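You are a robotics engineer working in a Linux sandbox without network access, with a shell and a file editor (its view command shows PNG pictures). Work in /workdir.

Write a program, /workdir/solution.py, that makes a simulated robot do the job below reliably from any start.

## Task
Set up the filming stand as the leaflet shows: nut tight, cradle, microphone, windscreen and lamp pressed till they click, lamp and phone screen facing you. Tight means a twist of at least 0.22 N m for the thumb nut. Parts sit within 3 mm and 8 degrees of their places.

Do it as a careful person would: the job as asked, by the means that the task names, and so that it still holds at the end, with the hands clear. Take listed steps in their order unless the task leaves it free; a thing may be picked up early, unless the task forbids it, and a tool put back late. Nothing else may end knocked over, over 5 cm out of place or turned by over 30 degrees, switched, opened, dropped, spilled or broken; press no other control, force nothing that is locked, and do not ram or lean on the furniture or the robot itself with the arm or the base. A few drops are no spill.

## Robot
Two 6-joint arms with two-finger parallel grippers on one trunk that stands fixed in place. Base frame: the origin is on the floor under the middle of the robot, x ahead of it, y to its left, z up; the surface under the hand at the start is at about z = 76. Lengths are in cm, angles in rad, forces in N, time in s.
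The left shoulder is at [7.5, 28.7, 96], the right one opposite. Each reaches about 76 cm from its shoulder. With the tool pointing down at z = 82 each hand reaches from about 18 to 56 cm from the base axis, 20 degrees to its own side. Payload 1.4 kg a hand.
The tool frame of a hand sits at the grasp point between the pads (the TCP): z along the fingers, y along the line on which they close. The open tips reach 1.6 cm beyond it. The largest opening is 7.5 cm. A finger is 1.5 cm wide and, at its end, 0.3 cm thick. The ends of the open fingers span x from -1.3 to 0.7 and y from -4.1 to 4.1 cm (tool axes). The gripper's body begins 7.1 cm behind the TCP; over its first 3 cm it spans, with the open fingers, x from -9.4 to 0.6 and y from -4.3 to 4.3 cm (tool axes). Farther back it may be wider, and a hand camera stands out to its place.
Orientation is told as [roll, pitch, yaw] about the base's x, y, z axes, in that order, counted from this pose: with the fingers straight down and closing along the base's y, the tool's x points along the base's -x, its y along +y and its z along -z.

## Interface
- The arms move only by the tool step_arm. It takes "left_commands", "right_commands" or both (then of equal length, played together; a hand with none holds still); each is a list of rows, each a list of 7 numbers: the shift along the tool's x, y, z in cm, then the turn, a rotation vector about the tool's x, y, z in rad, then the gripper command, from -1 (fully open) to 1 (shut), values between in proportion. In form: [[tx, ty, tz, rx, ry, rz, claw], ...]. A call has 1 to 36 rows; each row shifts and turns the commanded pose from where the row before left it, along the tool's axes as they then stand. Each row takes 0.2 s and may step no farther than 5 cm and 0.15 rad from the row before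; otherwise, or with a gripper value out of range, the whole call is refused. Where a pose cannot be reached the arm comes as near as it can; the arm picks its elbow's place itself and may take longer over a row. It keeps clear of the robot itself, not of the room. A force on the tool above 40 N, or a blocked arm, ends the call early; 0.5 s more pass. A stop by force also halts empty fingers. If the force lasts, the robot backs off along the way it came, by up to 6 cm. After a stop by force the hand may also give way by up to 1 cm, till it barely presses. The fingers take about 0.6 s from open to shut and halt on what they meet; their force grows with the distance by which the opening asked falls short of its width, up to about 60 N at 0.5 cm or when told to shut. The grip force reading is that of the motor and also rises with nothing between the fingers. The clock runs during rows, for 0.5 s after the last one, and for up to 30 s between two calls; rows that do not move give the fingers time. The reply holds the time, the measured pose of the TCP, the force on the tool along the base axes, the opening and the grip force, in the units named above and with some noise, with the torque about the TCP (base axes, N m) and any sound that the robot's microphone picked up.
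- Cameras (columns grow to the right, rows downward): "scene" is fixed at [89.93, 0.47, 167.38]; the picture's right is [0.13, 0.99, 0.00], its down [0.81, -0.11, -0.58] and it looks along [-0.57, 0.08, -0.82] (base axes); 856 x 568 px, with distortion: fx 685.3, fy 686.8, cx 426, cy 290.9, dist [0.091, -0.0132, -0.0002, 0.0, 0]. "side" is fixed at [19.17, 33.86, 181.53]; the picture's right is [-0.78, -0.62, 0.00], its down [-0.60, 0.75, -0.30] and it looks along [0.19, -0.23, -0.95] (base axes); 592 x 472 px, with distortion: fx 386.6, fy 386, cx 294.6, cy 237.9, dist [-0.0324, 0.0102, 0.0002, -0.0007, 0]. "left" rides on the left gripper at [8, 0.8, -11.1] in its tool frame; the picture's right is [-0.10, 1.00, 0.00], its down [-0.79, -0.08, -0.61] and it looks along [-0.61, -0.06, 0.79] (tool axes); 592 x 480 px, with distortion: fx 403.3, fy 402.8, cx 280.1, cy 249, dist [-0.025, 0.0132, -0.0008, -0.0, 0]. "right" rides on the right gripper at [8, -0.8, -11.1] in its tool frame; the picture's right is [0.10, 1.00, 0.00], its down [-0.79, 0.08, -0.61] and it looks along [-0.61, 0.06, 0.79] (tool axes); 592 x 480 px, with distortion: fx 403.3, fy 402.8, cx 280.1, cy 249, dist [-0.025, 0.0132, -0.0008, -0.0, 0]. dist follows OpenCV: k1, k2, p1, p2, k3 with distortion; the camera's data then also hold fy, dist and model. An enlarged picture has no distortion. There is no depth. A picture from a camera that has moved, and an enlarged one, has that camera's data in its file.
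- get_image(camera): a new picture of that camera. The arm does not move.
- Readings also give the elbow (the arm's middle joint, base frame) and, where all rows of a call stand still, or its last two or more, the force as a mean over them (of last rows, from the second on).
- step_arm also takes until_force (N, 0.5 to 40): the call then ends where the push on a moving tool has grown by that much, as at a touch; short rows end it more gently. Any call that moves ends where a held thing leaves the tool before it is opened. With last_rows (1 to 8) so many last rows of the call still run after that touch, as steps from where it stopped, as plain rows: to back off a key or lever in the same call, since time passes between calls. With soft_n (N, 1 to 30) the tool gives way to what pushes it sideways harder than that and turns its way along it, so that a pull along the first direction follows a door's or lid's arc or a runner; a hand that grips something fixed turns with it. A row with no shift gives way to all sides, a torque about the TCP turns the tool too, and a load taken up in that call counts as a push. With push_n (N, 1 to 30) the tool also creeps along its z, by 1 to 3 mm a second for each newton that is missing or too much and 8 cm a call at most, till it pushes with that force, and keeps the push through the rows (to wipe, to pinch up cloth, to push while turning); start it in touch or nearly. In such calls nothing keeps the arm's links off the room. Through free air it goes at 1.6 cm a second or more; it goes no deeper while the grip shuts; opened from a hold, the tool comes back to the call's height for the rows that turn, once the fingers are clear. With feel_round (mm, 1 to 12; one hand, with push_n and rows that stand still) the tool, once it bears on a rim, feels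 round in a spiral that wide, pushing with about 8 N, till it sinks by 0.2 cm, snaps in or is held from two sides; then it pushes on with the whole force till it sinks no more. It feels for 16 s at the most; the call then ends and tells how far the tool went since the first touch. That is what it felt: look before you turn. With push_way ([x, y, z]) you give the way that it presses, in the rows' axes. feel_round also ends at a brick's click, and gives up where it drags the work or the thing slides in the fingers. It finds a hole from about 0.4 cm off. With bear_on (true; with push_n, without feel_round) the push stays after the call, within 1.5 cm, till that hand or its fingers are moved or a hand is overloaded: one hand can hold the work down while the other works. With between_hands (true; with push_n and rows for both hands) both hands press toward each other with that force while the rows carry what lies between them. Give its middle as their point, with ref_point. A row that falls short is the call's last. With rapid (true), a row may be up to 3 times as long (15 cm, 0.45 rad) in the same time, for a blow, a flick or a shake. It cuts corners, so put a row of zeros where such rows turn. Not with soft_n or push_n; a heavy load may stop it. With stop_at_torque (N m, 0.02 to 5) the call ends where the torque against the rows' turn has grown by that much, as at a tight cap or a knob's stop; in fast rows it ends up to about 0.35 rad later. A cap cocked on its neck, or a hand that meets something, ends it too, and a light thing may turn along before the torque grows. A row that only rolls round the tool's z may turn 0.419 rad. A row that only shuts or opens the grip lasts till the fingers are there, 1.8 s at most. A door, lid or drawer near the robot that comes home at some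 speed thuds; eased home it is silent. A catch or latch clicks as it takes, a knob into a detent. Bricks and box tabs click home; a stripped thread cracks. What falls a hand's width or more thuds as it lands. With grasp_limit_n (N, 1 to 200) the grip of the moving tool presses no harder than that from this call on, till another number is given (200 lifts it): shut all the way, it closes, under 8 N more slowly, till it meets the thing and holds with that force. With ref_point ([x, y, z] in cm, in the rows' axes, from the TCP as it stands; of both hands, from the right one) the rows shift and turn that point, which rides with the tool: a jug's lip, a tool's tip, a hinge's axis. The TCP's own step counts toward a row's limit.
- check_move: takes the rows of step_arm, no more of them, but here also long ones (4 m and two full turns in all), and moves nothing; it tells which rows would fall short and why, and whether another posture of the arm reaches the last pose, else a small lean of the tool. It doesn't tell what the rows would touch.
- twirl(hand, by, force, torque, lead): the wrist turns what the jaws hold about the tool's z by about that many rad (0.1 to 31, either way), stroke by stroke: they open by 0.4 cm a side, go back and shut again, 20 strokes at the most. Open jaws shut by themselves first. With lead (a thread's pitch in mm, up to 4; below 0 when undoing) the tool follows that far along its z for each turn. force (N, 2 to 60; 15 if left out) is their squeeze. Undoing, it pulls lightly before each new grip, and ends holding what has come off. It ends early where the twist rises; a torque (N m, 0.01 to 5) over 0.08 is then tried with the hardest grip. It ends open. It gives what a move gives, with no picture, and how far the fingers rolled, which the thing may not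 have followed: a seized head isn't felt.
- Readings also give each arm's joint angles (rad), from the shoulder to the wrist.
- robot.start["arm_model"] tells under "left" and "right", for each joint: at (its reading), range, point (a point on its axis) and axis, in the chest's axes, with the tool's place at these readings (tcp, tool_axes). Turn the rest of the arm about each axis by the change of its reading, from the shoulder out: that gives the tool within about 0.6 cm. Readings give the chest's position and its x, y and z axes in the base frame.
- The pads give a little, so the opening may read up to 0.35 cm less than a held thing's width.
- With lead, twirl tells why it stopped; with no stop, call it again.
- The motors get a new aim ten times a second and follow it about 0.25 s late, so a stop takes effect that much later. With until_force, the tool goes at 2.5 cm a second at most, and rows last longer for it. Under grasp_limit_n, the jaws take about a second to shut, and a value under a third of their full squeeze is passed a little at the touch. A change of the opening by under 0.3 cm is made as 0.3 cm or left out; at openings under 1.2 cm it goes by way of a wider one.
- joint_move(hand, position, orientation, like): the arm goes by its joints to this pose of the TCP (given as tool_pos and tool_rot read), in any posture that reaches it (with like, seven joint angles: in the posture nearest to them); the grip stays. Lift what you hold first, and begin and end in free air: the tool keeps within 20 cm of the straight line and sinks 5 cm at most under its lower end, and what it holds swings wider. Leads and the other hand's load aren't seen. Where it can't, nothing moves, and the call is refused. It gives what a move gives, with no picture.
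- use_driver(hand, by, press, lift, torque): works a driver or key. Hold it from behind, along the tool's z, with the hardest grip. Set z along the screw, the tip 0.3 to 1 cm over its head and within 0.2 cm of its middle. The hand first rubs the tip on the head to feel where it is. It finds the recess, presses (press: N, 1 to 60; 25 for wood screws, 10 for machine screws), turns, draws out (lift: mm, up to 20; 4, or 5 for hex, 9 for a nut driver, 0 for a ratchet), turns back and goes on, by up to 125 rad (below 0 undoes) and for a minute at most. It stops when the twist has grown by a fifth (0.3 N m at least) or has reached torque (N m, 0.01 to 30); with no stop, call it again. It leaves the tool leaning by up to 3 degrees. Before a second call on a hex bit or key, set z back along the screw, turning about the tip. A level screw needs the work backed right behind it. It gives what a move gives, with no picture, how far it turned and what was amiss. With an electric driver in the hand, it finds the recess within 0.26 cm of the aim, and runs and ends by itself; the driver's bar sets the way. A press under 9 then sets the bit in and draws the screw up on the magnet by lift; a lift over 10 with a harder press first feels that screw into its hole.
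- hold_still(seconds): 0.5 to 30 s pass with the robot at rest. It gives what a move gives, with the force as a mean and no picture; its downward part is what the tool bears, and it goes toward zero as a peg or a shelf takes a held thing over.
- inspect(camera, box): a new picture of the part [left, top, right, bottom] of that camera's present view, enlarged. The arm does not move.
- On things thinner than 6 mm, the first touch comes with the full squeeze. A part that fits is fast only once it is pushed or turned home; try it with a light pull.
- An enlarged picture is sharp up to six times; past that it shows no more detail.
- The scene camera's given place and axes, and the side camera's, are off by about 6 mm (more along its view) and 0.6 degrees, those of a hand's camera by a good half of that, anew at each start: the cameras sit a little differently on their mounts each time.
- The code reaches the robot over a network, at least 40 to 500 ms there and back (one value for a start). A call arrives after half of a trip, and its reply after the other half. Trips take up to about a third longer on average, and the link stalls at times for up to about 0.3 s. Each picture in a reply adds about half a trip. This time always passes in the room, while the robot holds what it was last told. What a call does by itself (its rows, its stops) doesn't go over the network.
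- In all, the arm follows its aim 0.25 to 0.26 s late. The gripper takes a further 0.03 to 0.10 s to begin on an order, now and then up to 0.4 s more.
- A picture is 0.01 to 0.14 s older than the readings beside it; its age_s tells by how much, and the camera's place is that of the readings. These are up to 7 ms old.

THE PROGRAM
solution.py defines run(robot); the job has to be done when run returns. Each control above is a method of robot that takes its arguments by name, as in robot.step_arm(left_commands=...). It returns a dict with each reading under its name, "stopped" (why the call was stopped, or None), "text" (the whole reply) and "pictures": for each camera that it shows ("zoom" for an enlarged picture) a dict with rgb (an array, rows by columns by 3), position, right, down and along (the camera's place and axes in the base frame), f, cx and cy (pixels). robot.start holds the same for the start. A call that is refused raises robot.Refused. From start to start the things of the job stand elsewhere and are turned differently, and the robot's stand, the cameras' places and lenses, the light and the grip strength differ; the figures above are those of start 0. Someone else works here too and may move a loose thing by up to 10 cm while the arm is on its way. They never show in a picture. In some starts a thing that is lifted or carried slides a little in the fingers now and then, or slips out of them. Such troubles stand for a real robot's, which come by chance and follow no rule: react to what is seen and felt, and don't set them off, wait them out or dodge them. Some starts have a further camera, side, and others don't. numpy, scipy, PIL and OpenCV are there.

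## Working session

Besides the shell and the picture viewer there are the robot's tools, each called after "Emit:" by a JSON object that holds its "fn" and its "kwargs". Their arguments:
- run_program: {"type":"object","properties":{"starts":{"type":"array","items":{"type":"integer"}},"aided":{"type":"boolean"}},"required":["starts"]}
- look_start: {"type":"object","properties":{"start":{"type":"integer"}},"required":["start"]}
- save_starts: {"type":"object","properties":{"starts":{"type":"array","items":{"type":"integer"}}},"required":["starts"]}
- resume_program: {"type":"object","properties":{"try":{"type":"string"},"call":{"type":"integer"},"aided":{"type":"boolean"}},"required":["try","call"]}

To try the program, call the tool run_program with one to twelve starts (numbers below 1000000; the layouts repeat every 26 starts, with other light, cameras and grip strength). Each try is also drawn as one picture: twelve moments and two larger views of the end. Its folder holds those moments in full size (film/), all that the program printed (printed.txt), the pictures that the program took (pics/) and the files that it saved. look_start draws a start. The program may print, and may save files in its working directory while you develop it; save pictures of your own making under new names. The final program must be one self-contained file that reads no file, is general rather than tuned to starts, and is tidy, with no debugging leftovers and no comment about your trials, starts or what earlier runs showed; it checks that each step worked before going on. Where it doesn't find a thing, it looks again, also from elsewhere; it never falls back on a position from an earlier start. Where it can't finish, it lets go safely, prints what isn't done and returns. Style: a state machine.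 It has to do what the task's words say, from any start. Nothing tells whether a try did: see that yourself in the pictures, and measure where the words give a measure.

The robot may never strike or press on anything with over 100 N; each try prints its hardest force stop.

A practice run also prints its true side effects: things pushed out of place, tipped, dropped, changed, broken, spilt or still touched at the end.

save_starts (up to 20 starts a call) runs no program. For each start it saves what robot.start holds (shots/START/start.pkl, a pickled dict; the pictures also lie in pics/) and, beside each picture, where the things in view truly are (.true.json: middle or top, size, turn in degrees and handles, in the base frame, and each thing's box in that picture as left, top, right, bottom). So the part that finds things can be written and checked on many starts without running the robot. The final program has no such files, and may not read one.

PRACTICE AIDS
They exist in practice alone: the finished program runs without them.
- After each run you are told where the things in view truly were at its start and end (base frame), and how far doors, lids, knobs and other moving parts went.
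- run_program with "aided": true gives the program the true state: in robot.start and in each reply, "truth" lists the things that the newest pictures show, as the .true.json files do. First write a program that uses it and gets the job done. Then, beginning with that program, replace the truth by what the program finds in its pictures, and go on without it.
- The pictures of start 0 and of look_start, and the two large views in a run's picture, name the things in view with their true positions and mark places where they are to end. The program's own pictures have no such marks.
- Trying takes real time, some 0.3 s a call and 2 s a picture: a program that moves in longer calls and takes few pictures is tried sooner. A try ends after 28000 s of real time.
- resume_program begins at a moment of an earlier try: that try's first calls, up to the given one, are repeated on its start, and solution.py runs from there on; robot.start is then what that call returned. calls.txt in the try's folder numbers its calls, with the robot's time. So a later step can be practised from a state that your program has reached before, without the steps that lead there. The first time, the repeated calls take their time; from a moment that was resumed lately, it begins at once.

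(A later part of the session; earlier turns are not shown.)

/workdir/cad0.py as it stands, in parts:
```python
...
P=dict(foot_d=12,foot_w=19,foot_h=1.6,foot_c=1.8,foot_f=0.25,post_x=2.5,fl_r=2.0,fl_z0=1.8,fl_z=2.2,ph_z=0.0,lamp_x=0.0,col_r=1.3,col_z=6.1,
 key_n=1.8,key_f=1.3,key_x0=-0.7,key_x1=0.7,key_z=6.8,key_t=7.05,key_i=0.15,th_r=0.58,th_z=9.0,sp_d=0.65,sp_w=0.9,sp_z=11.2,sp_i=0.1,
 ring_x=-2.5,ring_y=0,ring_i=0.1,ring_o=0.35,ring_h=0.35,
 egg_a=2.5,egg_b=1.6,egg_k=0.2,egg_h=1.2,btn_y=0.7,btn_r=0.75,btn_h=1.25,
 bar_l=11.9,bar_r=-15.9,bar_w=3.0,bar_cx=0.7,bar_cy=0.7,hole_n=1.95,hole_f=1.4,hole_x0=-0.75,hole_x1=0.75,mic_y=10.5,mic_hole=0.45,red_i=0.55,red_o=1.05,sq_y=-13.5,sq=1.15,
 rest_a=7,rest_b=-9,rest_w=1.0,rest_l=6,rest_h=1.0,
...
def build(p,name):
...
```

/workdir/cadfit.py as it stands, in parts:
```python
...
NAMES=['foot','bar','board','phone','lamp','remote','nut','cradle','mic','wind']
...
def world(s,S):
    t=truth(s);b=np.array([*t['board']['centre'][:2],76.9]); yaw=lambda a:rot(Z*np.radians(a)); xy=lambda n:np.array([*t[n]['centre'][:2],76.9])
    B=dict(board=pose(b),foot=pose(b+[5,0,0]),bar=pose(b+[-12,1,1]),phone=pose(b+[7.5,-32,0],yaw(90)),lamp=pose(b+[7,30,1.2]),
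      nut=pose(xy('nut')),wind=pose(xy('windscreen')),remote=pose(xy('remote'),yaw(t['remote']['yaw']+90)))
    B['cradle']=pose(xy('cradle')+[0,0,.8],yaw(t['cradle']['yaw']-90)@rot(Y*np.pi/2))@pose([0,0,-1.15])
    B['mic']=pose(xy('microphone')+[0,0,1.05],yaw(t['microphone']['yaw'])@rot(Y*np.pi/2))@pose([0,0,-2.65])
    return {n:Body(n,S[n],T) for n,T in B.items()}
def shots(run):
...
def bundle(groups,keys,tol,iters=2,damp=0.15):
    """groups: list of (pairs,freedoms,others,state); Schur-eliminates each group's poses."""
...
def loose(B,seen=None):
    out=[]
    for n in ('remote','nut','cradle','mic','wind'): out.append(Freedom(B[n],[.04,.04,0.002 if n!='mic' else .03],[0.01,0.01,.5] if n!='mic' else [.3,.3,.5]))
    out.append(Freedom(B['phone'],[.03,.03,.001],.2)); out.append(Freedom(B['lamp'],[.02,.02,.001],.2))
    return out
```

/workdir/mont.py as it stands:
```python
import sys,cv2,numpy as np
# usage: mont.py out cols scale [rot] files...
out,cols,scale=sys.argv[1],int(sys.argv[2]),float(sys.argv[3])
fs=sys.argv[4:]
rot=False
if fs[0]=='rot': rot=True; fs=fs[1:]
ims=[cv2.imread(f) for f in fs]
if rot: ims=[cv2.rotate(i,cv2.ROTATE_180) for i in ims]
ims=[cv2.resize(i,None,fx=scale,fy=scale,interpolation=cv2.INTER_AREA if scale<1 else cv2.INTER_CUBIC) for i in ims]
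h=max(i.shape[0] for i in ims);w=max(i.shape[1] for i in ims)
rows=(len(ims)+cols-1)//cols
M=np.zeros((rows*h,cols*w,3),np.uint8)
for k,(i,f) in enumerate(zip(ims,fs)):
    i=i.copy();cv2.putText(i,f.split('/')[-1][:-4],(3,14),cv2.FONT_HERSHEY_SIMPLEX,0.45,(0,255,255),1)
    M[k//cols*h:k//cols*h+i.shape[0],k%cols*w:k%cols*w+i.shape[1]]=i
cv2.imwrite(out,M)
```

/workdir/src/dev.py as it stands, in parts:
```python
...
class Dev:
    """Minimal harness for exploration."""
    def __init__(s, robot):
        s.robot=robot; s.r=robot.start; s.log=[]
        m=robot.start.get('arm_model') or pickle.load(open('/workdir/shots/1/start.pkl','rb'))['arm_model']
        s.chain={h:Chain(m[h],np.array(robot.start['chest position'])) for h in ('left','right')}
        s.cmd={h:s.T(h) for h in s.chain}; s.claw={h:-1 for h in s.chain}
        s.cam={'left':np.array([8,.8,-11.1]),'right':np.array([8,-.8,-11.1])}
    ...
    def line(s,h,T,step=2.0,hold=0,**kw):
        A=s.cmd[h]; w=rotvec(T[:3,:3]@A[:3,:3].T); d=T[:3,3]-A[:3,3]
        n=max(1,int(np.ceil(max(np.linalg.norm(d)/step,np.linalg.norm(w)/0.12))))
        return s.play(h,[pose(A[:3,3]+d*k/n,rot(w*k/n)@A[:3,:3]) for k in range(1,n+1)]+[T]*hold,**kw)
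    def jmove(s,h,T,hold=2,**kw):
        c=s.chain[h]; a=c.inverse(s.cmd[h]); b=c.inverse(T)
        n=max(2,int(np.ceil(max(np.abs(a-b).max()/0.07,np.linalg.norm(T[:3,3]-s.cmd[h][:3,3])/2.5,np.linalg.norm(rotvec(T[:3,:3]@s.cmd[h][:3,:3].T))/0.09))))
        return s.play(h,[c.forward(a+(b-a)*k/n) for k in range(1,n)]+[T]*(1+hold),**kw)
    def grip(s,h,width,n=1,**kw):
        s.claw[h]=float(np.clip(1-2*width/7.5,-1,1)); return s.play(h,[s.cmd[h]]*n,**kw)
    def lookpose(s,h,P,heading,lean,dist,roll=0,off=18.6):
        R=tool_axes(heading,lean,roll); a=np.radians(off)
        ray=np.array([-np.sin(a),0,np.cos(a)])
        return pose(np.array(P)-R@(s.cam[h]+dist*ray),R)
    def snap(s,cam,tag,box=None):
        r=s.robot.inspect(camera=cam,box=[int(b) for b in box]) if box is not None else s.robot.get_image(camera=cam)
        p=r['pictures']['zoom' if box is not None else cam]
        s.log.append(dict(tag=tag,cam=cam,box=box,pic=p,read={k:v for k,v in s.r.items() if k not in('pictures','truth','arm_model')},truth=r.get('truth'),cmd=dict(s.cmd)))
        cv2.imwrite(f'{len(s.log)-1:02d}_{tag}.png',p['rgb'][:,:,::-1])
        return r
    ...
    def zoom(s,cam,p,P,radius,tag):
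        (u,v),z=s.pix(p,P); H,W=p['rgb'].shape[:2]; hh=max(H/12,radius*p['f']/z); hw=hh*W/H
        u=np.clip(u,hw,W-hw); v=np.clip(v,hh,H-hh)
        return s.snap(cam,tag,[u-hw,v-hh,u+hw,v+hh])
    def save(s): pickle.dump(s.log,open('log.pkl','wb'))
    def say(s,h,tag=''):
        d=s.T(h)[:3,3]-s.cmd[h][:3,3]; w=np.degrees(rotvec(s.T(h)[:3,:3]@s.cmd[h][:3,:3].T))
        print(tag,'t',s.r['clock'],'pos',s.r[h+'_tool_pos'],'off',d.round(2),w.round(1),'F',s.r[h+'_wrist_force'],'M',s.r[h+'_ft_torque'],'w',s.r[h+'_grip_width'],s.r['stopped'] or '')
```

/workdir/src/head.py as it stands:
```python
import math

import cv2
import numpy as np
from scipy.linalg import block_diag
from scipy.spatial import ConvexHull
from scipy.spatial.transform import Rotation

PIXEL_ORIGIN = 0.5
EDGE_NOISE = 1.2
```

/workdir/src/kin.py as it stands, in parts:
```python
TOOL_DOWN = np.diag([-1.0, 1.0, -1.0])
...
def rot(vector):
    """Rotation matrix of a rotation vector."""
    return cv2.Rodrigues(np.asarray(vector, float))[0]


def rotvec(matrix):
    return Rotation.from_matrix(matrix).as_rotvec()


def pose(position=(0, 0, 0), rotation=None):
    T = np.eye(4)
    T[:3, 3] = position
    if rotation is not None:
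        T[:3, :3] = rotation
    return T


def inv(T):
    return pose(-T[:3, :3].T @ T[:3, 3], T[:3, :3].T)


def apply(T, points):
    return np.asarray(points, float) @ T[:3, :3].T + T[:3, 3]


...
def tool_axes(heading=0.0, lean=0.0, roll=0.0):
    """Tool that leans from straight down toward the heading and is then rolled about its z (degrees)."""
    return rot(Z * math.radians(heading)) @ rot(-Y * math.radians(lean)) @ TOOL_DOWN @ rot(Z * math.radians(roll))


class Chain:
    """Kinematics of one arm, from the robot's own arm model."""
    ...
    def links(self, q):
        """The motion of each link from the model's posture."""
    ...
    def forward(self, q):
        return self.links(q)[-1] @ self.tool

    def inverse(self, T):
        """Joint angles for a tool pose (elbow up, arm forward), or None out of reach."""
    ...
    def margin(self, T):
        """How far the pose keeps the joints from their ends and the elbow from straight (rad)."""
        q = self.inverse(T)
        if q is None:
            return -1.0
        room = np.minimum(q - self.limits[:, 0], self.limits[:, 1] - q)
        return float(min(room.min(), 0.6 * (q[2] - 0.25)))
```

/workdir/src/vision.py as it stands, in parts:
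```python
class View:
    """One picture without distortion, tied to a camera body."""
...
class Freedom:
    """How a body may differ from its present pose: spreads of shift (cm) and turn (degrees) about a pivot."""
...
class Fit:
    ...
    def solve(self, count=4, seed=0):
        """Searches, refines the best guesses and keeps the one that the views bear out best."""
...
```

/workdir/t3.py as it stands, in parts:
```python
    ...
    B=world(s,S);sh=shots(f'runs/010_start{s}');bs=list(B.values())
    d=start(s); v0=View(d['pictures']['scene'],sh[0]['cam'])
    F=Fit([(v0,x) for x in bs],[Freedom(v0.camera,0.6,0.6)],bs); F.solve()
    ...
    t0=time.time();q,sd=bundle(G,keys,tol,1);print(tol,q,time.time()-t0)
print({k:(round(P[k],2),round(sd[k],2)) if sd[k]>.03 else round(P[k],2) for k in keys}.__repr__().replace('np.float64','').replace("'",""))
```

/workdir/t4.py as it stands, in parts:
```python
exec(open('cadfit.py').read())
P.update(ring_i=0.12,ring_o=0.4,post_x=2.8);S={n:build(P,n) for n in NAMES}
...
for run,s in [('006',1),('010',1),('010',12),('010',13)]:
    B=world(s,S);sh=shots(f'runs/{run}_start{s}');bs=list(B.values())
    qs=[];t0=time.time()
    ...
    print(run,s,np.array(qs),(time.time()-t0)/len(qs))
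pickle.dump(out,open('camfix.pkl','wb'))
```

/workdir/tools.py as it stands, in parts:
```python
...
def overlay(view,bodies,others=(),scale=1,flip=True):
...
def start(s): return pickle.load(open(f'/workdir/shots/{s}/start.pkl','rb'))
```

```bash
cd /workdir; cat > t5.py <<'E'
exec(open('cadfit.py').read())
P.update(ring_i=0.12,ring_o=0.4,post_x=2.8,th_z=9.0,key_i=.15,m_b0=3.1,m_b1=3.5,m_pz=.3,sc_w=6.8,sc_h=14.2);S={n:build(P,n) for n in NAMES}
fix=pickle.load(open('camfix.pkl','rb'));G=[];SH={}
for run,s in [('006',1),('010',1),('010',12),('010',13)]:
    sh=shots(f'runs/{run}_start{s}')
    for k,x in enumerate(sh):
        B=world(s,S);bs=list(B.values())
        if x['tag']=='scene':
            v0=View(start(s)['pictures']['scene'],x['cam']);F=Fit([(v0,b) for b in bs],[Freedom(v0.camera,0.6,0.6)],bs); F.solve();v0.maps.clear()
        elif len(x['views'])==1 and k%4: continue
        else: x['cam'].T=fix[run,s,k][0]
        F=Fit([(v,b) for v in x['views'] for b in bs],[Freedom(x['cam'],0.3,0.5)]+loose(B),bs);G.append(F);SH[run,s,k]=(x,bs)
    del sh
keys=[k for k in P if k not in ('ph_z','foot_d','foot_w','bar_w','ph_w','ph_h','l_o','cr_w','st_z','egg_a','lamp_x')]
for tol in (5,4,3,2.5,2,1.5,1.5):
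    t0=time.time();q,sd=bundle(G,keys,tol,1);print(tol,q,time.time()-t0)
print({k:(round(P[k],2),round(sd[k],2)) if sd[k]>.03 else round(P[k],2) for k in keys}.__repr__().replace('np.float64','').replace("'","").replace('(','').replace(')',''))
ims=[];lab=[]
for k,(x,bs) in SH.items():
    if len(x['views'])>1 and x['tag']!='scene':
        for j,v in enumerate(x['views'][1:]): cv2.imwrite(f'v/o_{k[0]}_{k[1]}_{k[2]}_{j}.png',overlay(v,bs))
E
python3 t5.py; ls v | tr '\n' ' '
```

```text
5 0.5291339137396117 5.867143154144287
4 0.5642595994939612 5.836467027664185
3 0.586991146806805 5.811223268508911
2.5 0.5978123577116585 5.836624383926392
2 0.6042685085647457 5.684032440185547
1.5 0.6065007880394963 5.487616539001465
1.5 0.6076032333841368 5.377983093261719
{foot_h: 1.43, foot_c: 1.82, foot_f: 0.16, post_x: 2.8, fl_r: 1.99, fl_z0: 1.82, fl_z: 2.23, col_r: 1.29, col_z: 6.07, key_n: 1.88, key_f: 1.19, key_x0: -0.74, key_x1: 0.42, key_z: 6.75, key_t: 7.03, key_i: 0.09, th_r: 0.59, th_z: 8.99, sp_d: 0.54, sp_w: 1.0, sp_z: 11.25, sp_i: 0.08, ring_x: -2.79, ring_y: 0.0, ring_i: 0.05, ring_o: 0.37, ring_h: 0.4, egg_b: 1.65, egg_k: 0.22, egg_h: 1.17, btn_y: 0.71, btn_r: 0.8, btn_h: 1.24, bar_l: 11.91, bar_r: -15.9, bar_cx: 0.7, bar_cy: 0.61, hole_n: 2.01, hole_f: 1.26, hole_x0: -0.75, hole_x1: 0.73, mic_y: 10.51, mic_hole: 0.44, red_i: 0.55, red_o: 1.06, sq_y: -13.46, sq: 1.15, rest_a: 7.0, rest_b: -8.99, rest_w: 0.95, rest_l: 5.95, rest_h: 1.06, b1x: -4.01, b1y: -22.0, b1d: 3.21, b1w: 4.41, b1h: 1.21, b1s: 1.13, b2x: -4.01, b2y: 18.01, b2d: 3.2, b2w: 3.2, b2h: 1.22, b2r: 0.47, pb_d: 9.21, pb_w: 2.8, pb_h: 2.21, lb_r: 2.17, lb_h: 1.18, nut_r: 1.73, nut_h: 1.52, nut_i: 0.62, nut_c: 0.12, cr_d: 1.59, cr_h: 3.16, cr_p: 0.91, cr_s: 1.12, cr_sw: 7.28, cr_sd: 0.92, cr_i: 0.07, m_r: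 1.03, m_h: 4.02, m_p: 0.9, m_pr: 0.36, m_pc: 0.29, m_pz: 0.19, 0.04, m_b0: 3.02, m_b1: 3.33, m_hr: 0.8, m_hz: 5.78, m_tr: 0.52, m_t: 6.22, w_r: 1.7, w_z1: 2.19, 0.04, w_r2: 1.55, w_z2: 3.11, w_r3: 1.09, w_z3: 3.77, w_h: 4.0, 0.15, w_r0: 1.5, w_z0: 0.3, ph_d: 0.8, ph_f: 0.31, sc_w: 6.96, sc_h: 14.0, 0.04, l_z: 11.35, l_i: 5.61, l_x0: -1.06, l_x1: 0.96, l_xm: -0.39, l_c: 0.41, l_e: 0.28, l_q: -0.0, st_r: 1.18}
a.png b.png c.png o_006_1_0_0.png o_006_1_10_0.png o_006_1_11_0.png o_006_1_12_0.png o_006_1_13_0.png o_006_1_14_0.png o_006_1_15_0.png o_006_1_16_0.png o_006_1_17_0.png o_006_1_1_0.png o_006_1_2_0.png o_006_1_3_0.png o_006_1_4_0.png o_006_1_5_0.png o_006_1_6_0.png o_006_1_7_0.png o_006_1_8_0.png o_006_1_9_0.png o_010_12_13_0.png o_010_12_14_0.png o_010_12_20_0.png o_010_12_26_0.png o_010_12_29_0.png o_010_12_35_0.png o_010_12_42_0.png o_010_12_43_0.png o_010_12_49_0.png o_010_12_55_0.png o_010_12_58_0.png o_010_12_6_0.png o_010_13_13_0.png o_010_13_14_0.png o_010_13_20_0.png o_010_13_26_0.png o_010_13_29_0.png o_010_13_35_0.png o_010_13_42_0.png o_010_13_43_0.png o_010_13_49_0.png o_010_13_55_0.png o_010_13_58_0.png o_010_13_6_0.png o_010_1_13_0.png o_010_1_14_0.png o_010_1_20_0.png o_010_1_26_0.png o_010_1_29_0.png o_010_1_35_0.png o_010_1_42_0.png o_010_1_43_0.png o_010_1_49_0.png o_010_1_55_0.png o_010_1_58_0.png o_010_1_6_0.png 
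```

```bash
cd /workdir; python3 mont.py v/a.png 3 1 v/o_010_1_6_0.png v/o_010_1_20_0.png v/o_010_12_35_0.png v/o_010_12_14_0.png v/o_006_1_13_0.png v/o_006_1_15_0.png
```

```text
(no output)
```

View /workdir/v/a.png

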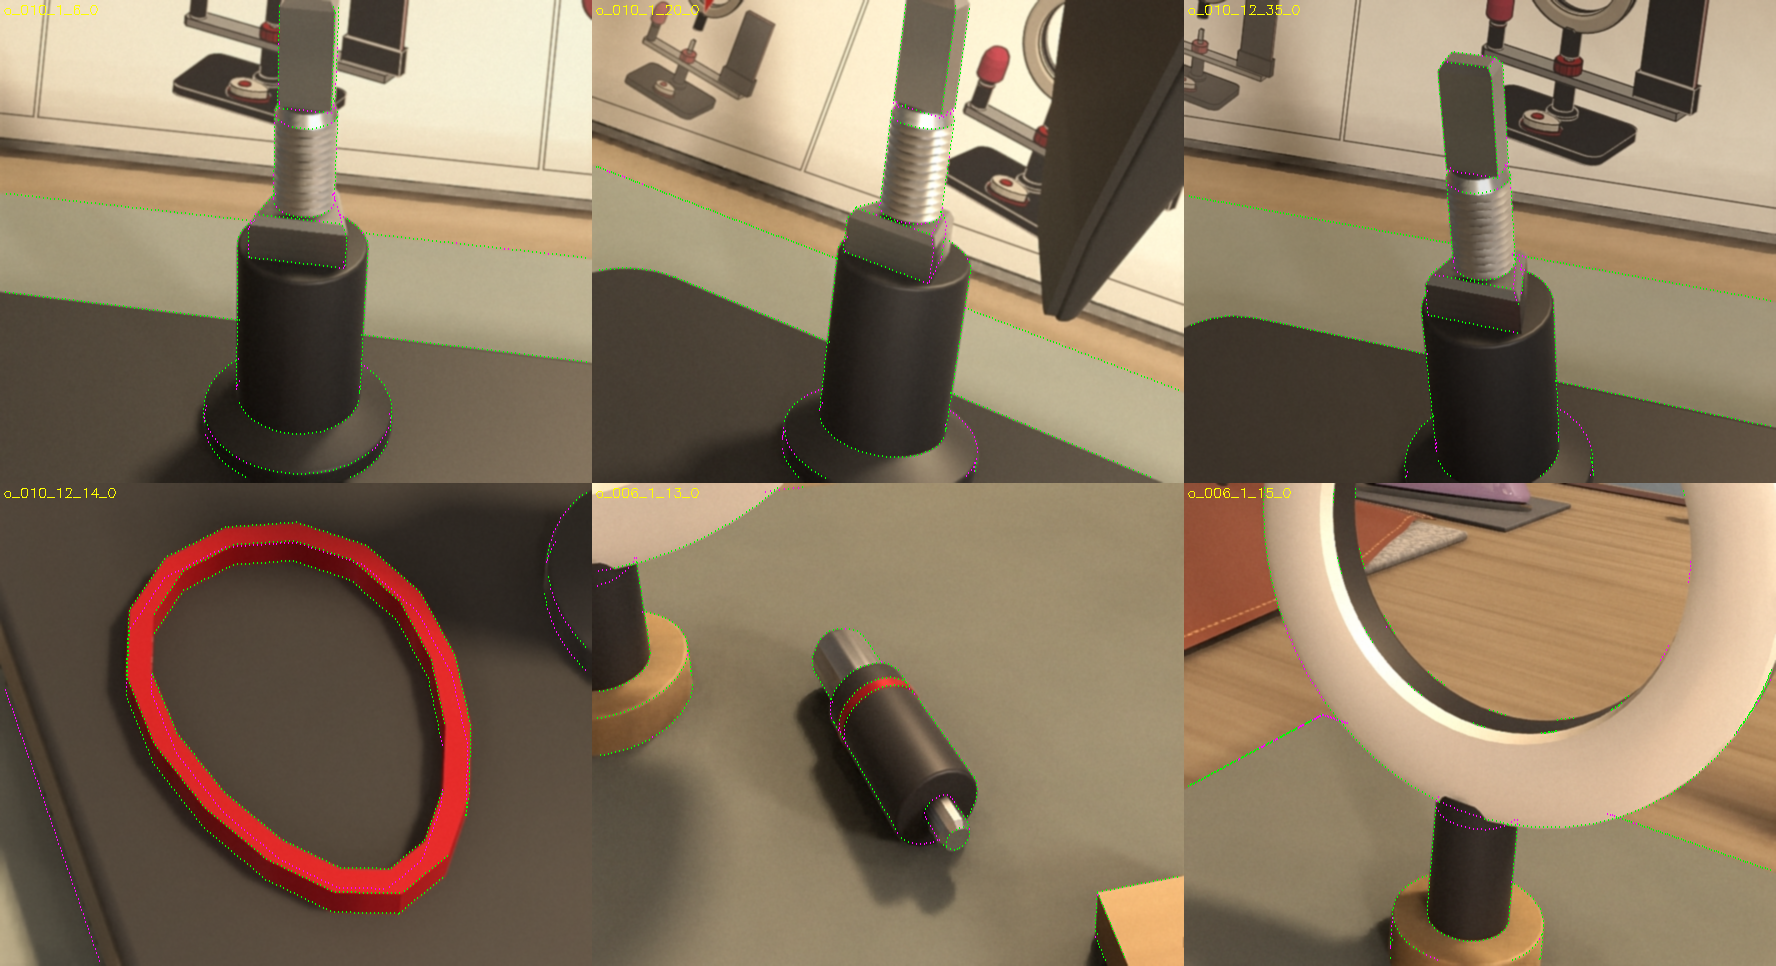

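```bash
cd /workdir; cat > t6.py <<'E'
exec(open('cadfit.py').read())
from scipy.optimize import least_squares
fix=pickle.load(open('camfix.pkl','rb'));data={}
for run,s in [('010',1),('010',12),('010',13)]:
    sh=shots(f'runs/{run}_start{s}');d=start(s)
    for h in ('left','right'):
        c=Chain(d['arm_model'][h],np.array(d['chest position']));rows=[]
        for k,x in enumerate(sh):
            e=x['e']
            if e['cam']!=h: continue
            r=e['read'];T=pose(r[h+'_tool_pos'],Rotation.from_euler('xyz',r[h+'_tool_rot']).as_matrix()@TOOL_DOWN)
            rows.append(dict(q=np.array(r[h+'_joint angles'])[Chain.USED],T=T,nom=x['nom'],true=fix[run,s,k][0],qc=c.inverse(e['cmd'][h]),F=r[h+'_wrist_force'],M=r[h+'_ft_torque']))
        data[s,h]=(c,rows)
pickle.dump(data,open('armdata.pkl','wb'))
E
python3 t6.py; cat > t7.py <<'E'
exec(open('tools.py').read())
from scipy.optimize import least_squares
data=pickle.load(open('armdata.pkl','rb'))
def err(A,B): # at a point 15 cm before the camera
    p=np.array([0,-2,16.]);return np.r_[apply(A,p)-apply(B,p),np.degrees(rotvec(A[:3,:3]@B[:3,:3].T))]
for (s,h),(c,rows) in data.items():
    M=[inv(r['T'])@r['nom'] for r in rows];M0=M[0]
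    print(s,h,'mount spread',np.std([m[:3,3] for m in M],0),np.mean([m[:3,3] for m in M],0),'fk-read',np.std([err(c.forward(r['q']),r['T']) for r in rows],0))
    E0=np.array([err(r['true'],r['nom']) for r in rows]);print('  raw',E0.mean(0),E0.std(0))
    def pred(x,r): return c.forward(r['q']+x[:6])@inv(c.forward(r['q']))@r['nom']@pose(x[6:9],rot(x[9:12]))
    f=lambda x:np.r_[np.concatenate([err(r['true'],pred(x,r))/[.1,.1,.1,.3,.3,.3] for r in rows]),x[:6]/.05,x[6:9]/.3,x[9:12]/.006]
    x=least_squares(f,np.zeros(12)).x;E=np.array([err(r['true'],pred(x,r)) for r in rows])
    print('  off',np.degrees(x[:6]),'mount',x[6:9],np.degrees(x[9:]),'res',E.std(0))
    if (s,h)==(1,'left'):
        for r in rows:
            Tt=r['true']@inv(inv(r['T'])@r['nom']@pose(x[6:9],rot(x[9:12])))
            print('    q',r['q'],'dq',np.degrees(c.inverse(Tt)-c.inverse(r['T'])),'lag',np.degrees(r['qc']-c.inverse(r['T'])))
E
python3 t7.py
```

```text
1 left mount spread [0.02 0.02 0.02] [  8.03   0.68 -10.96] fk-read [0.03 0.03 0.03 0.06 0.05 0.06]
  raw [-0.27  0.38 -0.05 -0.8   0.49  4.42] [0.16 0.25 0.13 0.85 1.15 0.51]
  off [-0.37  0.19  0.27  0.06  0.31  4.33] mount [ 0.16  0.02 -0.48] [ 0.17  0.07 -0.07] res [0.13 0.09 0.1  0.13 0.19 0.27]
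    q [ 0.59  0.29  1.74  0.83  1.58 -0.11] dq [-0.37 -0.3   0.72 -0.04  0.43  4.5 ] lag [ 0.23  0.63 -0.67 -0.55  0.34  0.25]
    q [ 0.3   0.29  1.75  0.78  1.18 -0.07] dq [-0.29  0.44 -0.36  0.57  0.27  4.04] lag [-0.3   0.18  0.49 -0.41 -0.83  0.31]
    q [0.72 0.43 1.32 1.17 1.71 0.61] dq [-0.7   0.26  0.08  0.22  0.08  3.96] lag [ 0.33  0.86 -0.89  0.63  0.36  0.54]
    q [0.7  0.48 1.26 1.18 1.71 0.59] dq [-0.46  0.32 -0.    0.25  0.07  4.04] lag [-0.16  0.9  -1.1   0.77  0.14 -0.22]
    q [ 0.63 -0.12  2.36  0.12  1.69  0.11] dq [-0.52  0.25 -0.18  0.58 -0.16  3.96] lag [-0.21 -0.54  0.47 -0.34 -0.45 -0.13]
    q [0.62 0.52 1.27 1.19 1.62 0.29] dq [ 0.08 -0.65  1.52 -0.6   0.85  4.93] lag [ 0.09  0.76 -0.92  0.63 -0.33  0.69]
    q [ 0.5  -0.02  2.21  0.32  1.48 -0.12] dq [-0.25 -0.12  0.2   0.56  0.36  4.28] lag [-0.22 -0.41  0.23 -0.1  -0.59 -0.39]
    q [ 0.45 -0.03  2.21  0.32  1.45 -0.17] dq [-0.41  0.51 -0.12  0.19 -0.02  4.04] lag [-0.3  -0.42 -0.32  0.96 -0.6  -0.47]
    q [0.52 0.66 1.16 1.23 1.67 1.69] dq [-0.39 -0.09  0.43 -0.01  0.39  4.57] lag [ 0.14  0.81 -0.8   0.42  0.2   0.33]
    q [0.86 0.58 1.37 1.05 2.15 1.29] dq [-0.46  0.28  0.31  0.1   0.35  4.66] lag [ 0.25 -0.72  0.27 -0.44  0.38 -0.55]
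    q [ 0.51  0.3   1.67  0.93  1.41 -0.55] dq [-0.17 -0.14  0.5   0.1   0.56  4.5 ] lag [-0.24 -0.52  0.15 -0.08 -0.41 -0.66]
    q [ 0.49  0.27  1.71  0.91  1.41 -0.56] dq [-0.17 -0.15  0.5   0.05  0.54  4.54] lag [-0.11 -0.51  0.13 -0.16 -0.29 -0.52]
    q [ 0.54  0.64  1.24  1.01  1.36 -0.69] dq [-0.5  -0.06  0.63  0.03  0.53  4.54] lag [ 0.26  0.52 -0.56  0.34 -0.41 -0.37]
    q [0.67 0.01 2.14 0.42 1.74 0.24] dq [-0.85  0.36 -0.08  0.33 -0.2   3.82] lag [ 0.26 -0.73  0.72 -0.77  0.44  0.47]
    q [0.91 0.58 1.25 1.28 2.31 1.94] dq [-0.29 -0.03  0.7  -0.13  0.42  4.68] lag [ 0.2   0.82 -1.04  0.59  0.47  0.22]
    q [0.9  0.58 1.29 1.25 2.31 1.93] dq [-0.05  0.06  0.69 -0.16  0.39  4.66] lag [-0.12 -0.73 -0.15  0.15  0.45 -0.2 ]
    q [0.66 0.59 1.28 1.1  1.67 0.47] dq [-0.37  0.44 -0.25  0.47  0.29  4.2 ] lag [-0.32  0.76 -0.75 -0.33 -0.52 -0.49]
    q [ 0.61  0.66  1.2   1.2   1.5  -1.22] dq [-0.22 -0.17  0.77 -0.14  0.51  4.55] lag [-0.17  1.13 -1.23  0.84 -0.34 -0.35]
    q [0.68 0.46 1.4  0.98 1.76 0.55] dq [-0.54  0.52 -0.17  0.39  0.23  4.34] lag [ 0.05 -0.56  0.07 -0.27  0.25  0.14]
    q [0.69 0.46 1.34 1.01 1.77 0.56] dq [-0.53  0.35  0.01  0.24  0.28  4.35] lag [ 0.13  1.25 -1.37  0.78  0.22  0.17]
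    q [0.58 0.82 0.84 1.3  1.68 0.54] dq [ 0.11 -0.96  2.32 -1.1   0.79  4.75] lag [-0.34  2.04 -3.02  1.77 -0.44 -0.37]
    q [0.69 0.27 1.71 0.75 1.76 0.41] dq [-0.75  0.32  0.24 -0.06 -0.05  3.97] lag [ 0.12 -0.7   0.34 -0.41  0.11 -0.66]
    q [ 0.6   0.63  1.25  1.07  1.61 -0.03] dq [-0.62  0.8   0.11 -0.72 -0.22  3.35] lag [-0.22  1.09 -1.41  0.86 -0.39 -0.25]
    q [ 0.59  0.63  1.21  1.1   1.61 -0.04] dq [-0.25 -0.    0.77 -0.43  0.33  4.18] lag [-0.23  0.9  -1.37  0.9  -0.53 -0.38]
    q [1.   0.46 1.58 0.95 2.41 1.49] dq [-0.48  0.29  0.4  -0.07  0.4   4.5 ] lag [ 0.06 -0.8   0.18 -0.18  0.47  0.02]
    q [0.96 0.64 1.22 1.27 2.17 1.56] dq [-0.02  0.02  0.67 -0.11  0.46  4.72] lag [-0.4   0.68 -0.72  0.37 -0.66 -0.03]
    q [0.75 0.62 1.17 1.28 1.84 0.73] dq [-0.22  0.53 -0.06  0.23  0.43  4.68] lag [-0.38 -0.84 -0.93  0.46 -0.67 -0.62]
    q [0.75 0.62 1.13 1.3  1.84 0.73] dq [-0.3   0.45  0.02  0.18  0.48  4.67] lag [-0.11  0.35 -1.2   0.8  -0.58 -0.09]
    q [0.8  0.53 1.45 0.8  1.91 0.72] dq [-0.58  0.34  0.19  0.2   0.2   4.25] lag [-0.01 -0.57 -0.11 -0.07  0.17 -0.55]
1 right mount spread [0.01 0.02 0.02] [  8.04  -0.81 -11.03] fk-read [0.03 0.04 0.04 0.06 0.06 0.07]
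  raw [-0.55 -0.35 -0.35 -0.02  0.86  1.72] [0.16 0.18 0.18 0.39 0.48 0.19]
  off [-0.59 -0.55  1.09 -0.29 -1.54 -1.96] mount [ 0.28 -0.29 -0.2 ] [ 0.21 -0.08 -0.2 ] res [0.08 0.09 0.11 0.11 0.09 0.15]
12 left mount spread [0.01 0.02 0.01] [  8.03   0.68 -10.96] fk-read [0.04 0.04 0.03 0.05 0.06 0.06]
  raw [ 0.12  0.37 -0.15  3.28 -1.56 -4.72] [0.35 0.22 0.1  0.66 0.57 0.51]
  off [ 1.09  0.61 -0.74  0.42  2.52 -4.32] mount [ 0.06 -0.22 -0.11] [-0.12  0.26  0.26] res [0.11 0.11 0.09 0.17 0.21 0.24]
12 right mount spread [0.02 0.02 0.04] [  8.04  -0.8  -11.03] fk-read [0.03 0.03 0.03 0.05 0.04 0.06]
  raw [-0.38 -0.14 -0.31  0.54  0.15  0.47] [0.1  0.14 0.15 0.25 0.3  0.3 ]
  off [-0.37 -0.18  0.83 -0.7  -1.1  -0.53] mount [ 0.19 -0.26 -0.25] [-0.2  -0.18 -0.21] res [0.09 0.08 0.14 0.13 0.12 0.21]
13 left mount spread [0.02 0.02 0.02] [  8.02   0.68 -10.96] fk-read [0.04 0.04 0.03 0.06 0.07 0.06]
  raw [-0.55  0.39  0.32  0.79  2.29 -2.73] [0.17 0.26 0.19 0.61 0.71 0.24]
  off [-0.65  1.28 -1.77  2.51 -1.   -3.29] mount [-0.25  0.12 -0.56] [0.11 0.03 0.18] res [0.12 0.12 0.11 0.15 0.16 0.16]
13 right mount spread [0.02 0.02 0.02] [  8.04  -0.81 -11.02] fk-read [0.03 0.04 0.04 0.06 0.06 0.06]
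  raw [-0.49 -0.25 -0.09  1.6   1.62 -1.27] [0.11 0.24 0.13 0.25 0.31 0.43]
  off [-0.55 -0.45  0.79 -0.26 -1.58  1.63] mount [-0.1  -0.17 -0.37] [0.08 0.17 0.19] res [0.1  0.08 0.1  0.09 0.17 0.12]
```

```bash
cd /workdir; python3 - <<'E'
s=open('src/dev.py').read()
s=s.replace("print(tag,'t'","s.hist.append(dict(tag=tag,h=h,cmd=s.cmd[h].copy(),read={k:v for k,v in s.r.items() if k not in('pictures','truth','arm_model')})); s.out(tag,'t'").replace("s.log=[]","s.log=[]; s.hist=[]")
s=s.replace("    def save(s): pickle.dump(s.log,open('log.pkl','wb'))","    def save(s): pickle.dump(s.log,open('log.pkl','wb')); pickle.dump(s.hist,open('hist.pkl','wb'))\n    def out(s,*a): print(*a,file=open('log.txt','a'))")
open('src/dev.py','w').write(s)
E
cat > exp.py <<'E'
def run(robot):
    D=Dev(robot)
    b=np.array([42,5,76.9])
    park={'left':pose([20,36,101],tool_axes(10,15)),'right':pose([20,-36,101],tool_axes(-10,15))}
    D.jmove('left',park['left']); D.jmove('right',park['right'])
    h='right'
    D.jmove(h,pose([33,-12,84],tool_axes(20,-8)))
    for w in (7.5,5,3,1.2,0):
        D.grip(h,w,5); D.snap(h,f'w{w}'); D.snap(h,f'w{w}z',[150,160,420,380])
    D.grip(h,7.5,3)
    # the right gripper seen by the left camera and by the scene camera
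    for tag,R in (('down',tool_axes(90,0)),('down0',tool_axes(0,0)),('flat',tool_axes(30,80,-90))):
        D.jmove(h,pose([33,-10,92],tool_axes(30,10))); D.jmove(h,pose([36,-8,88 if tag!='flat' else 93],R))
        P=apply(D.T(h),[0,0,-7])
        D.zoom('scene',robot.start['pictures']['scene'],P,13,tag+'s'); D.zoom('side',robot.start['pictures']['side'],P,13,tag+'t')
        T=D.lookpose('left',P,-65,55,36,off=30); D.out(D.chain['left'].margin(T),T[:3,3])
        D.jmove('left',T); D.snap('left',tag+'l'); D.jmove('left',park['left'])
    # small steps
    T=pose([38,-12,88],tool_axes(10,30)); D.jmove(h,T); D.say(h,'start')
    for ax in (0,1,2):
        for d in [.1]*7+[-.1]*12+[.1]*5:
            T=T.copy(); T[ax,3]+=d; D.line(h,T); D.say(h,f'step{ax}')
    for k in range(3): D.r=robot.hold_still(seconds=2); D.say(h,'hold')
    # pressing on the foot
    D.grip(h,0,2)
    for lean,hd in ((10,30),(35,30),(35,-10)):
        T=pose([45,0,80.8],tool_axes(hd,lean)); U=T.copy(); U[2,3]=86; D.jmove(h,U); D.line(h,T,hold=2); D.say(h,'press')
        for k in range(7):
            T=T.copy(); T[2,3]-=1; D.line(h,T,hold=3); D.say(h,'press')
            if D.r['stopped'] or abs(D.r[h+'_wrist_force'][2])>28: break
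        D.line(h,U)
    D.save()
E
cat src/head.py src/kin.py src/dev.py exp.py > solution.py
```

```text
(no output)
```

Emit:
{"fn": "run_program", "kwargs": {"starts": [12]}}

```text
start 12: the program ran to its end; ended at 224 s after 147 calls; force stops 0; side effects: none; picture: runs/011_start12/film.png
truly, at the start (base frame, cm): shutter remote middle [53.4, -31.9, 77.5], turned -12.0 degrees; cross bar middle [30.0, 4.0, 78.4], turned -90.0 degrees; pink phone middle [49.5, -27.0, 84.2], turned 0.0 degrees; thumb nut middle [43.3, -20.1, 77.6], turned -139.0 degrees; phone cradle middle [28.3, -22.3, 77.7], turned 110.0 degrees; microphone middle [33.4, 27.5, 77.9], turned 167.0 degrees; foam windscreen middle [39.0, 28.5, 78.9], turned 164.0 degrees; small ring lamp middle [49.0, 35.0, 87.6], turned -90.0 degrees; filming stand work board middle [42.0, 5.0, 78.0], turned -90.0 degrees; filming stand foot middle [47.0, 5.0, 82.6], turned -90.0 degrees
truly, at the end (base frame, cm): shutter remote middle [53.4, -31.9, 77.5], turned -12.0 degrees; cross bar middle [30.0, 4.0, 78.4], turned -90.0 degrees; pink phone middle [49.5, -27.0, 84.2], turned 0.0 degrees; thumb nut middle [43.3, -20.1, 77.6], turned -139.0 degrees; phone cradle middle [28.3, -22.2, 77.7], turned 110.0 degrees; microphone middle [33.3, 27.0, 78.0], turned -103.0 degrees; foam windscreen middle [39.0, 28.5, 78.9], turned 164.0 degrees; small ring lamp middle [49.0, 35.0, 87.6], turned -90.0 degrees; filming stand foot middle [47.0, 5.0, 82.6], turned -90.0 degrees; filming stand work board middle [42.0, 5.0, 78.0], turned -90.0 degrees; leaflet middle [72.0, 5.0, 89.3], turned -90.0 degrees
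```

```bash
cd /workdir; python3 - <<'E'
exec(open('tools.py').read())
H=pickle.load(open('runs/011_start12/hist.pkl','rb'));d=start(12);c=Chain(d['arm_model']['right'],np.array(d['chest position']))
p0=np.array(H[0]['read']['right_tool_pos']);c0=H[0]['cmd'][:3,3]
for ax in range(3):
    A=[e for e in H if e['tag']==f'step{ax}']
    print('cmd ',' '.join(f"{10*(e['cmd'][ax,3]-c0[ax]):4.0f}" for e in A))
    for k in range(3): print(' xyz'[k+1]+'   ',' '.join(f"{10*(e['read']['right_tool_pos'][k]-c0[k]):4.1f}" for e in A))
print([e['read']['right_tool_pos'] for e in H if e['tag']=='hold'])
def jac(c,q):
    L=c.links(q);T=L[-1]@c.tool
    return np.array([np.r_[np.cross(l[:3,:3]@a,T[:3,3]-apply(l,p))/100,l[:3,:3]@a] for l,a,p in zip(L,c.axes,c.points)]).T
DQ=[];TA=[]
for e in H:
    r=e['read'];T=pose(r['right_tool_pos'],Rotation.from_euler('xyz',r['right_tool_rot']).as_matrix()@TOOL_DOWN);q=c.inverse(T)
    dq=c.inverse(e['cmd'])-q;tau=-jac(c,q).T@np.r_[r['right_wrist_force'],r['right_ft_torque']];DQ.append(dq);TA.append(tau)
    if e['tag']=='press': print(np.array(r['right_tool_pos']),round(e['cmd'][2,3],1),np.array(r['right_wrist_force']),np.degrees(dq).round(1),tau)
DQ=np.array(DQ);TA=np.array(TA)
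for j in range(6): print(j,np.polyfit(DQ[:,j],TA[:,j],1),np.corrcoef(DQ[:,j],TA[:,j])[0,1].round(2))
E
cd runs/011_start12; python3 ../../mont.py ../../v/a.png 3 1 00_* 01_* 08_* 12_* 15_* 18_*
```

```text
cmd     1    2    3    4    5    6    7    6    5    4    3    2    1    0   -1   -2   -3   -4   -5   -4   -3   -2   -1    0
x    -2.4 -1.0 -0.9  1.2  2.0  4.0  4.9  4.9  4.8  4.4  4.7  4.5  3.0  3.0  1.1  0.9 -0.3 -2.7 -2.7 -2.7 -2.6 -2.4 -2.3 -2.2
y    -0.4 -1.2 -1.4 -1.1 -0.4 -0.6 -0.5 -0.4 -0.4  0.5  0.0  0.3  0.1  0.1 -0.6 -0.2 -0.7 -0.6 -0.1 -0.2 -0.4 -0.6 -1.0 -1.2
z    -5.9 -4.7 -4.8 -3.3 -2.2 -0.6  0.1  0.2  0.2  0.4  0.3  0.4 -0.9 -1.0 -1.8 -1.5 -1.4 -2.3 -0.8 -0.8 -0.8 -0.9 -0.9 -1.0
cmd     1    2    3    4    5    6    7    6    5    4    3    2    1    0   -1   -2   -3   -4   -5   -4   -3   -2   -1    0
x    -2.8 -1.8 -1.4 -1.6 -1.0 -0.5 -0.3 -0.3 -0.3 -0.1  0.1  0.4  0.6  0.6  0.9  1.2  0.1 -0.2 -0.3 -0.4 -0.7 -0.7 -1.0 -1.1
y    -0.4 -0.3  0.9  1.2  2.5  3.3  4.9  4.9  4.8  4.4  3.9  3.4  3.1  2.8  0.8  0.4 -1.9 -3.0 -4.1 -3.9 -3.4 -3.3 -2.5 -2.2
z    -1.0 -0.2  0.2  0.3  0.5  0.8  0.9  1.0  1.0  1.1  0.9  1.0  0.8  0.7  0.5  0.3 -1.4 -1.7 -1.7 -1.7 -1.9 -1.9 -1.8 -1.8
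cmd     1    2    3    4    5    6    7    6    5    4    3    2    1    0   -1   -2   -3   -4   -5   -4   -3   -2   -1    0
x    -1.0 -1.2 -1.8 -1.9 -2.1 -1.4 -2.2 -2.1 -2.1 -2.1 -1.9 -1.1 -0.8  0.7  0.7  1.0  1.1  1.7  1.5  1.6  1.5  1.5  1.4  0.9
y    -2.4 -2.3 -2.7 -2.8 -2.8 -2.5 -2.7 -2.8 -2.8 -2.8 -2.7 -2.3 -1.8 -1.1 -1.0 -0.7 -0.6 -0.4 -0.5 -0.8 -0.6 -0.5 -0.6 -0.8
z    -1.7 -1.7 -1.8 -1.5 -1.1  0.4  1.1  0.9  0.9  0.8  0.9  1.1  1.3  1.7  1.2  0.8  0.8  0.5  0.0  0.0  0.0  0.1  0.1  0.0
[[38.09, -12.08, 87.99], [38.09, -12.08, 87.99], [38.09, -12.08, 87.99]]
[45.49  0.01 82.3 ] 80.8 [ 0.7 -0.8  4.4] [ 0.2  1.2  1.2 -1.2 -0.3 -0.2] [ 0.62  2.51  1.54  0.44 -0.04 -0.08]
[45.77 -0.04 81.64] 79.8 [ 0.4 -1.7  2.2] [ 0.4  1.7  1.  -0.9 -0.6 -0.4] [ 0.9   1.02  0.44 -0.08 -0.11 -0.06]
[45.79 -0.15 80.16] 78.8 [ 1.4 -0.7  6.5] [ 0.5  1.4  0.5 -0.3 -0.8 -0.5] [ 0.86  3.15  1.78  0.14 -0.12 -0.12]
[45.78 -0.14 80.12] 77.8 [1.6 0.1 8.3] [ 0.4  2.2  1.3 -1.8 -0.8 -0.5] [ 0.55  4.17  2.48  0.36 -0.07 -0.1 ]
[45.8  -0.15 80.09] 76.8 [ 1.8 -0.2 12.7] [ 0.5  3.   2.  -3.3 -0.8 -0.5] [ 0.74  6.31  3.63  0.42 -0.12 -0.09]
[45.79 -0.14 80.05] 75.8 [ 1.  -0.8 15.3] [ 0.4  3.9  2.5 -4.8 -0.8 -0.5] [ 0.77  7.24  3.84  0.04 -0.14 -0.1 ]
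[45.77 -0.12 79.98] 74.8 [-0.2 -0.5 17.3] [ 0.4  4.8  2.8 -6.1 -0.8 -0.5] [ 0.26  8.11  4.14 -0.1   0.06 -0.12]
[45.76 -0.11 79.93] 73.8 [-0.5 -2.9 20.2] [ 0.4  5.8  3.1 -7.3 -0.8 -0.6] [ 1.12  9.24  4.39 -0.48 -0.2  -0.04]
[45.18  0.1  81.6 ] 80.8 [1.4 0.  0.9] [ 0.2  0.9  0.4 -0.7  0.4 -0.3] [ 0.44  0.58  0.67  0.33 -0.14  0.  ]
[45.21  0.17 80.69] 79.8 [ 1.  -0.9 -0.1] [ 0.2  0.9  0.6 -1.   0.5 -0.3] [ 0.66 -0.04  0.02  0.01 -0.22  0.04]
[45.4   0.29 80.08] 78.8 [-0.8 -0.3  2.4] [ 0.2  1.3  0.6 -0.8  0.5 -0.3] [-0.11  1.01  0.45  0.07  0.   -0.  ]
[45.75  0.6  80.  ] 77.8 [-1.2 -1.9  4.1] [ 0.1  2.2  0.9 -0.8  0.4 -0.4] [ 0.4   1.59  0.47 -0.06 -0.15  0.03]
[46.31  1.02 79.93] 76.8 [-2.5 -1.   6.9] [ 0.2  3.   1.1 -0.   0.3 -0.4] [-0.37  2.92  1.23  0.21  0.09 -0.03]
[46.87  1.49 79.87] 75.8 [-3.2 -2.6  9.6] [ 0.1  3.8  1.3  0.8  0.3 -0.4] [ 0.05  4.04  1.57  0.26 -0.09  0.03]
[47.49  1.97 79.79] 74.8 [-5.5 -3.9 12. ] [ 0.1  4.5  1.4  2.1  0.2 -0.4] [-0.15  4.95  1.52  0.17 -0.04  0.02]
[48.58  2.72 79.7 ] 73.8 [-2.5 -3.2 10.5] [ 0.1  4.6  1.6  5.2 -0.2 -0.4] [ 0.58  4.8   2.16  0.73 -0.24 -0.01]
[45.29  0.19 81.7 ] 80.8 [ 0.8 -0.2  1.5] [ 0.3  0.8  0.8 -0.8  0.6  0.4] [ 0.3   0.72  0.54  0.15 -0.14  0.03]
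[45.21  0.13 80.64] 79.8 [0.3 0.4 0.7] [ 0.3  0.9  0.5 -0.7  0.7  0.4] [-0.11  0.34  0.31  0.1   0.03  0.04]
[45.38  0.28 80.22] 78.8 [ 0.  -0.5  2.2] [ 0.2  1.5  0.7 -1.   0.6  0.5] [ 0.21  0.96  0.49  0.04 -0.16  0.03]
[45.69  0.45 80.16] 77.8 [-1.  -0.2  4.3] [ 0.2  2.4  1.1 -1.4  0.2  0.4] [-0.24  1.85  0.89  0.04 -0.07  0.04]
[46.16  0.72 80.1 ] 76.8 [-2.3  0.3  7.9] [ 0.2  3.3  1.4 -1.2 -0.3  0.3] [-0.81  3.51  1.77  0.21 -0.08  0.  ]
[46.58  0.94 80.04] 75.8 [-3.5 -3.  10.5] [ 0.1  4.2  1.5 -1.1 -1.   0.5] [ 0.18  4.3   1.49 -0.25 -0.56  0.13]
[47.07  1.29 79.96] 74.8 [-4.8 -2.9 14.6] [-0.1  5.   1.8 -0.7 -1.8  0.4] [-0.32  6.26  2.5  -0.01 -0.62  0.17]
[47.65  1.69 79.9 ] 73.8 [-6.  -3.2 17.3] [-0.3  5.8  1.8  0.4 -2.8  0.7] [-0.55  7.54  3.05  0.14 -0.74  0.15]
0 [50.22 -0.07] 0.56
1 [73.37 -0.11] 0.92
2 [63.23  0.35] 0.92
3 [1.01 0.05] 0.08
4 [ 8.69 -0.03] 0.51
5 [ 7.1 -0. ] 0.65
```

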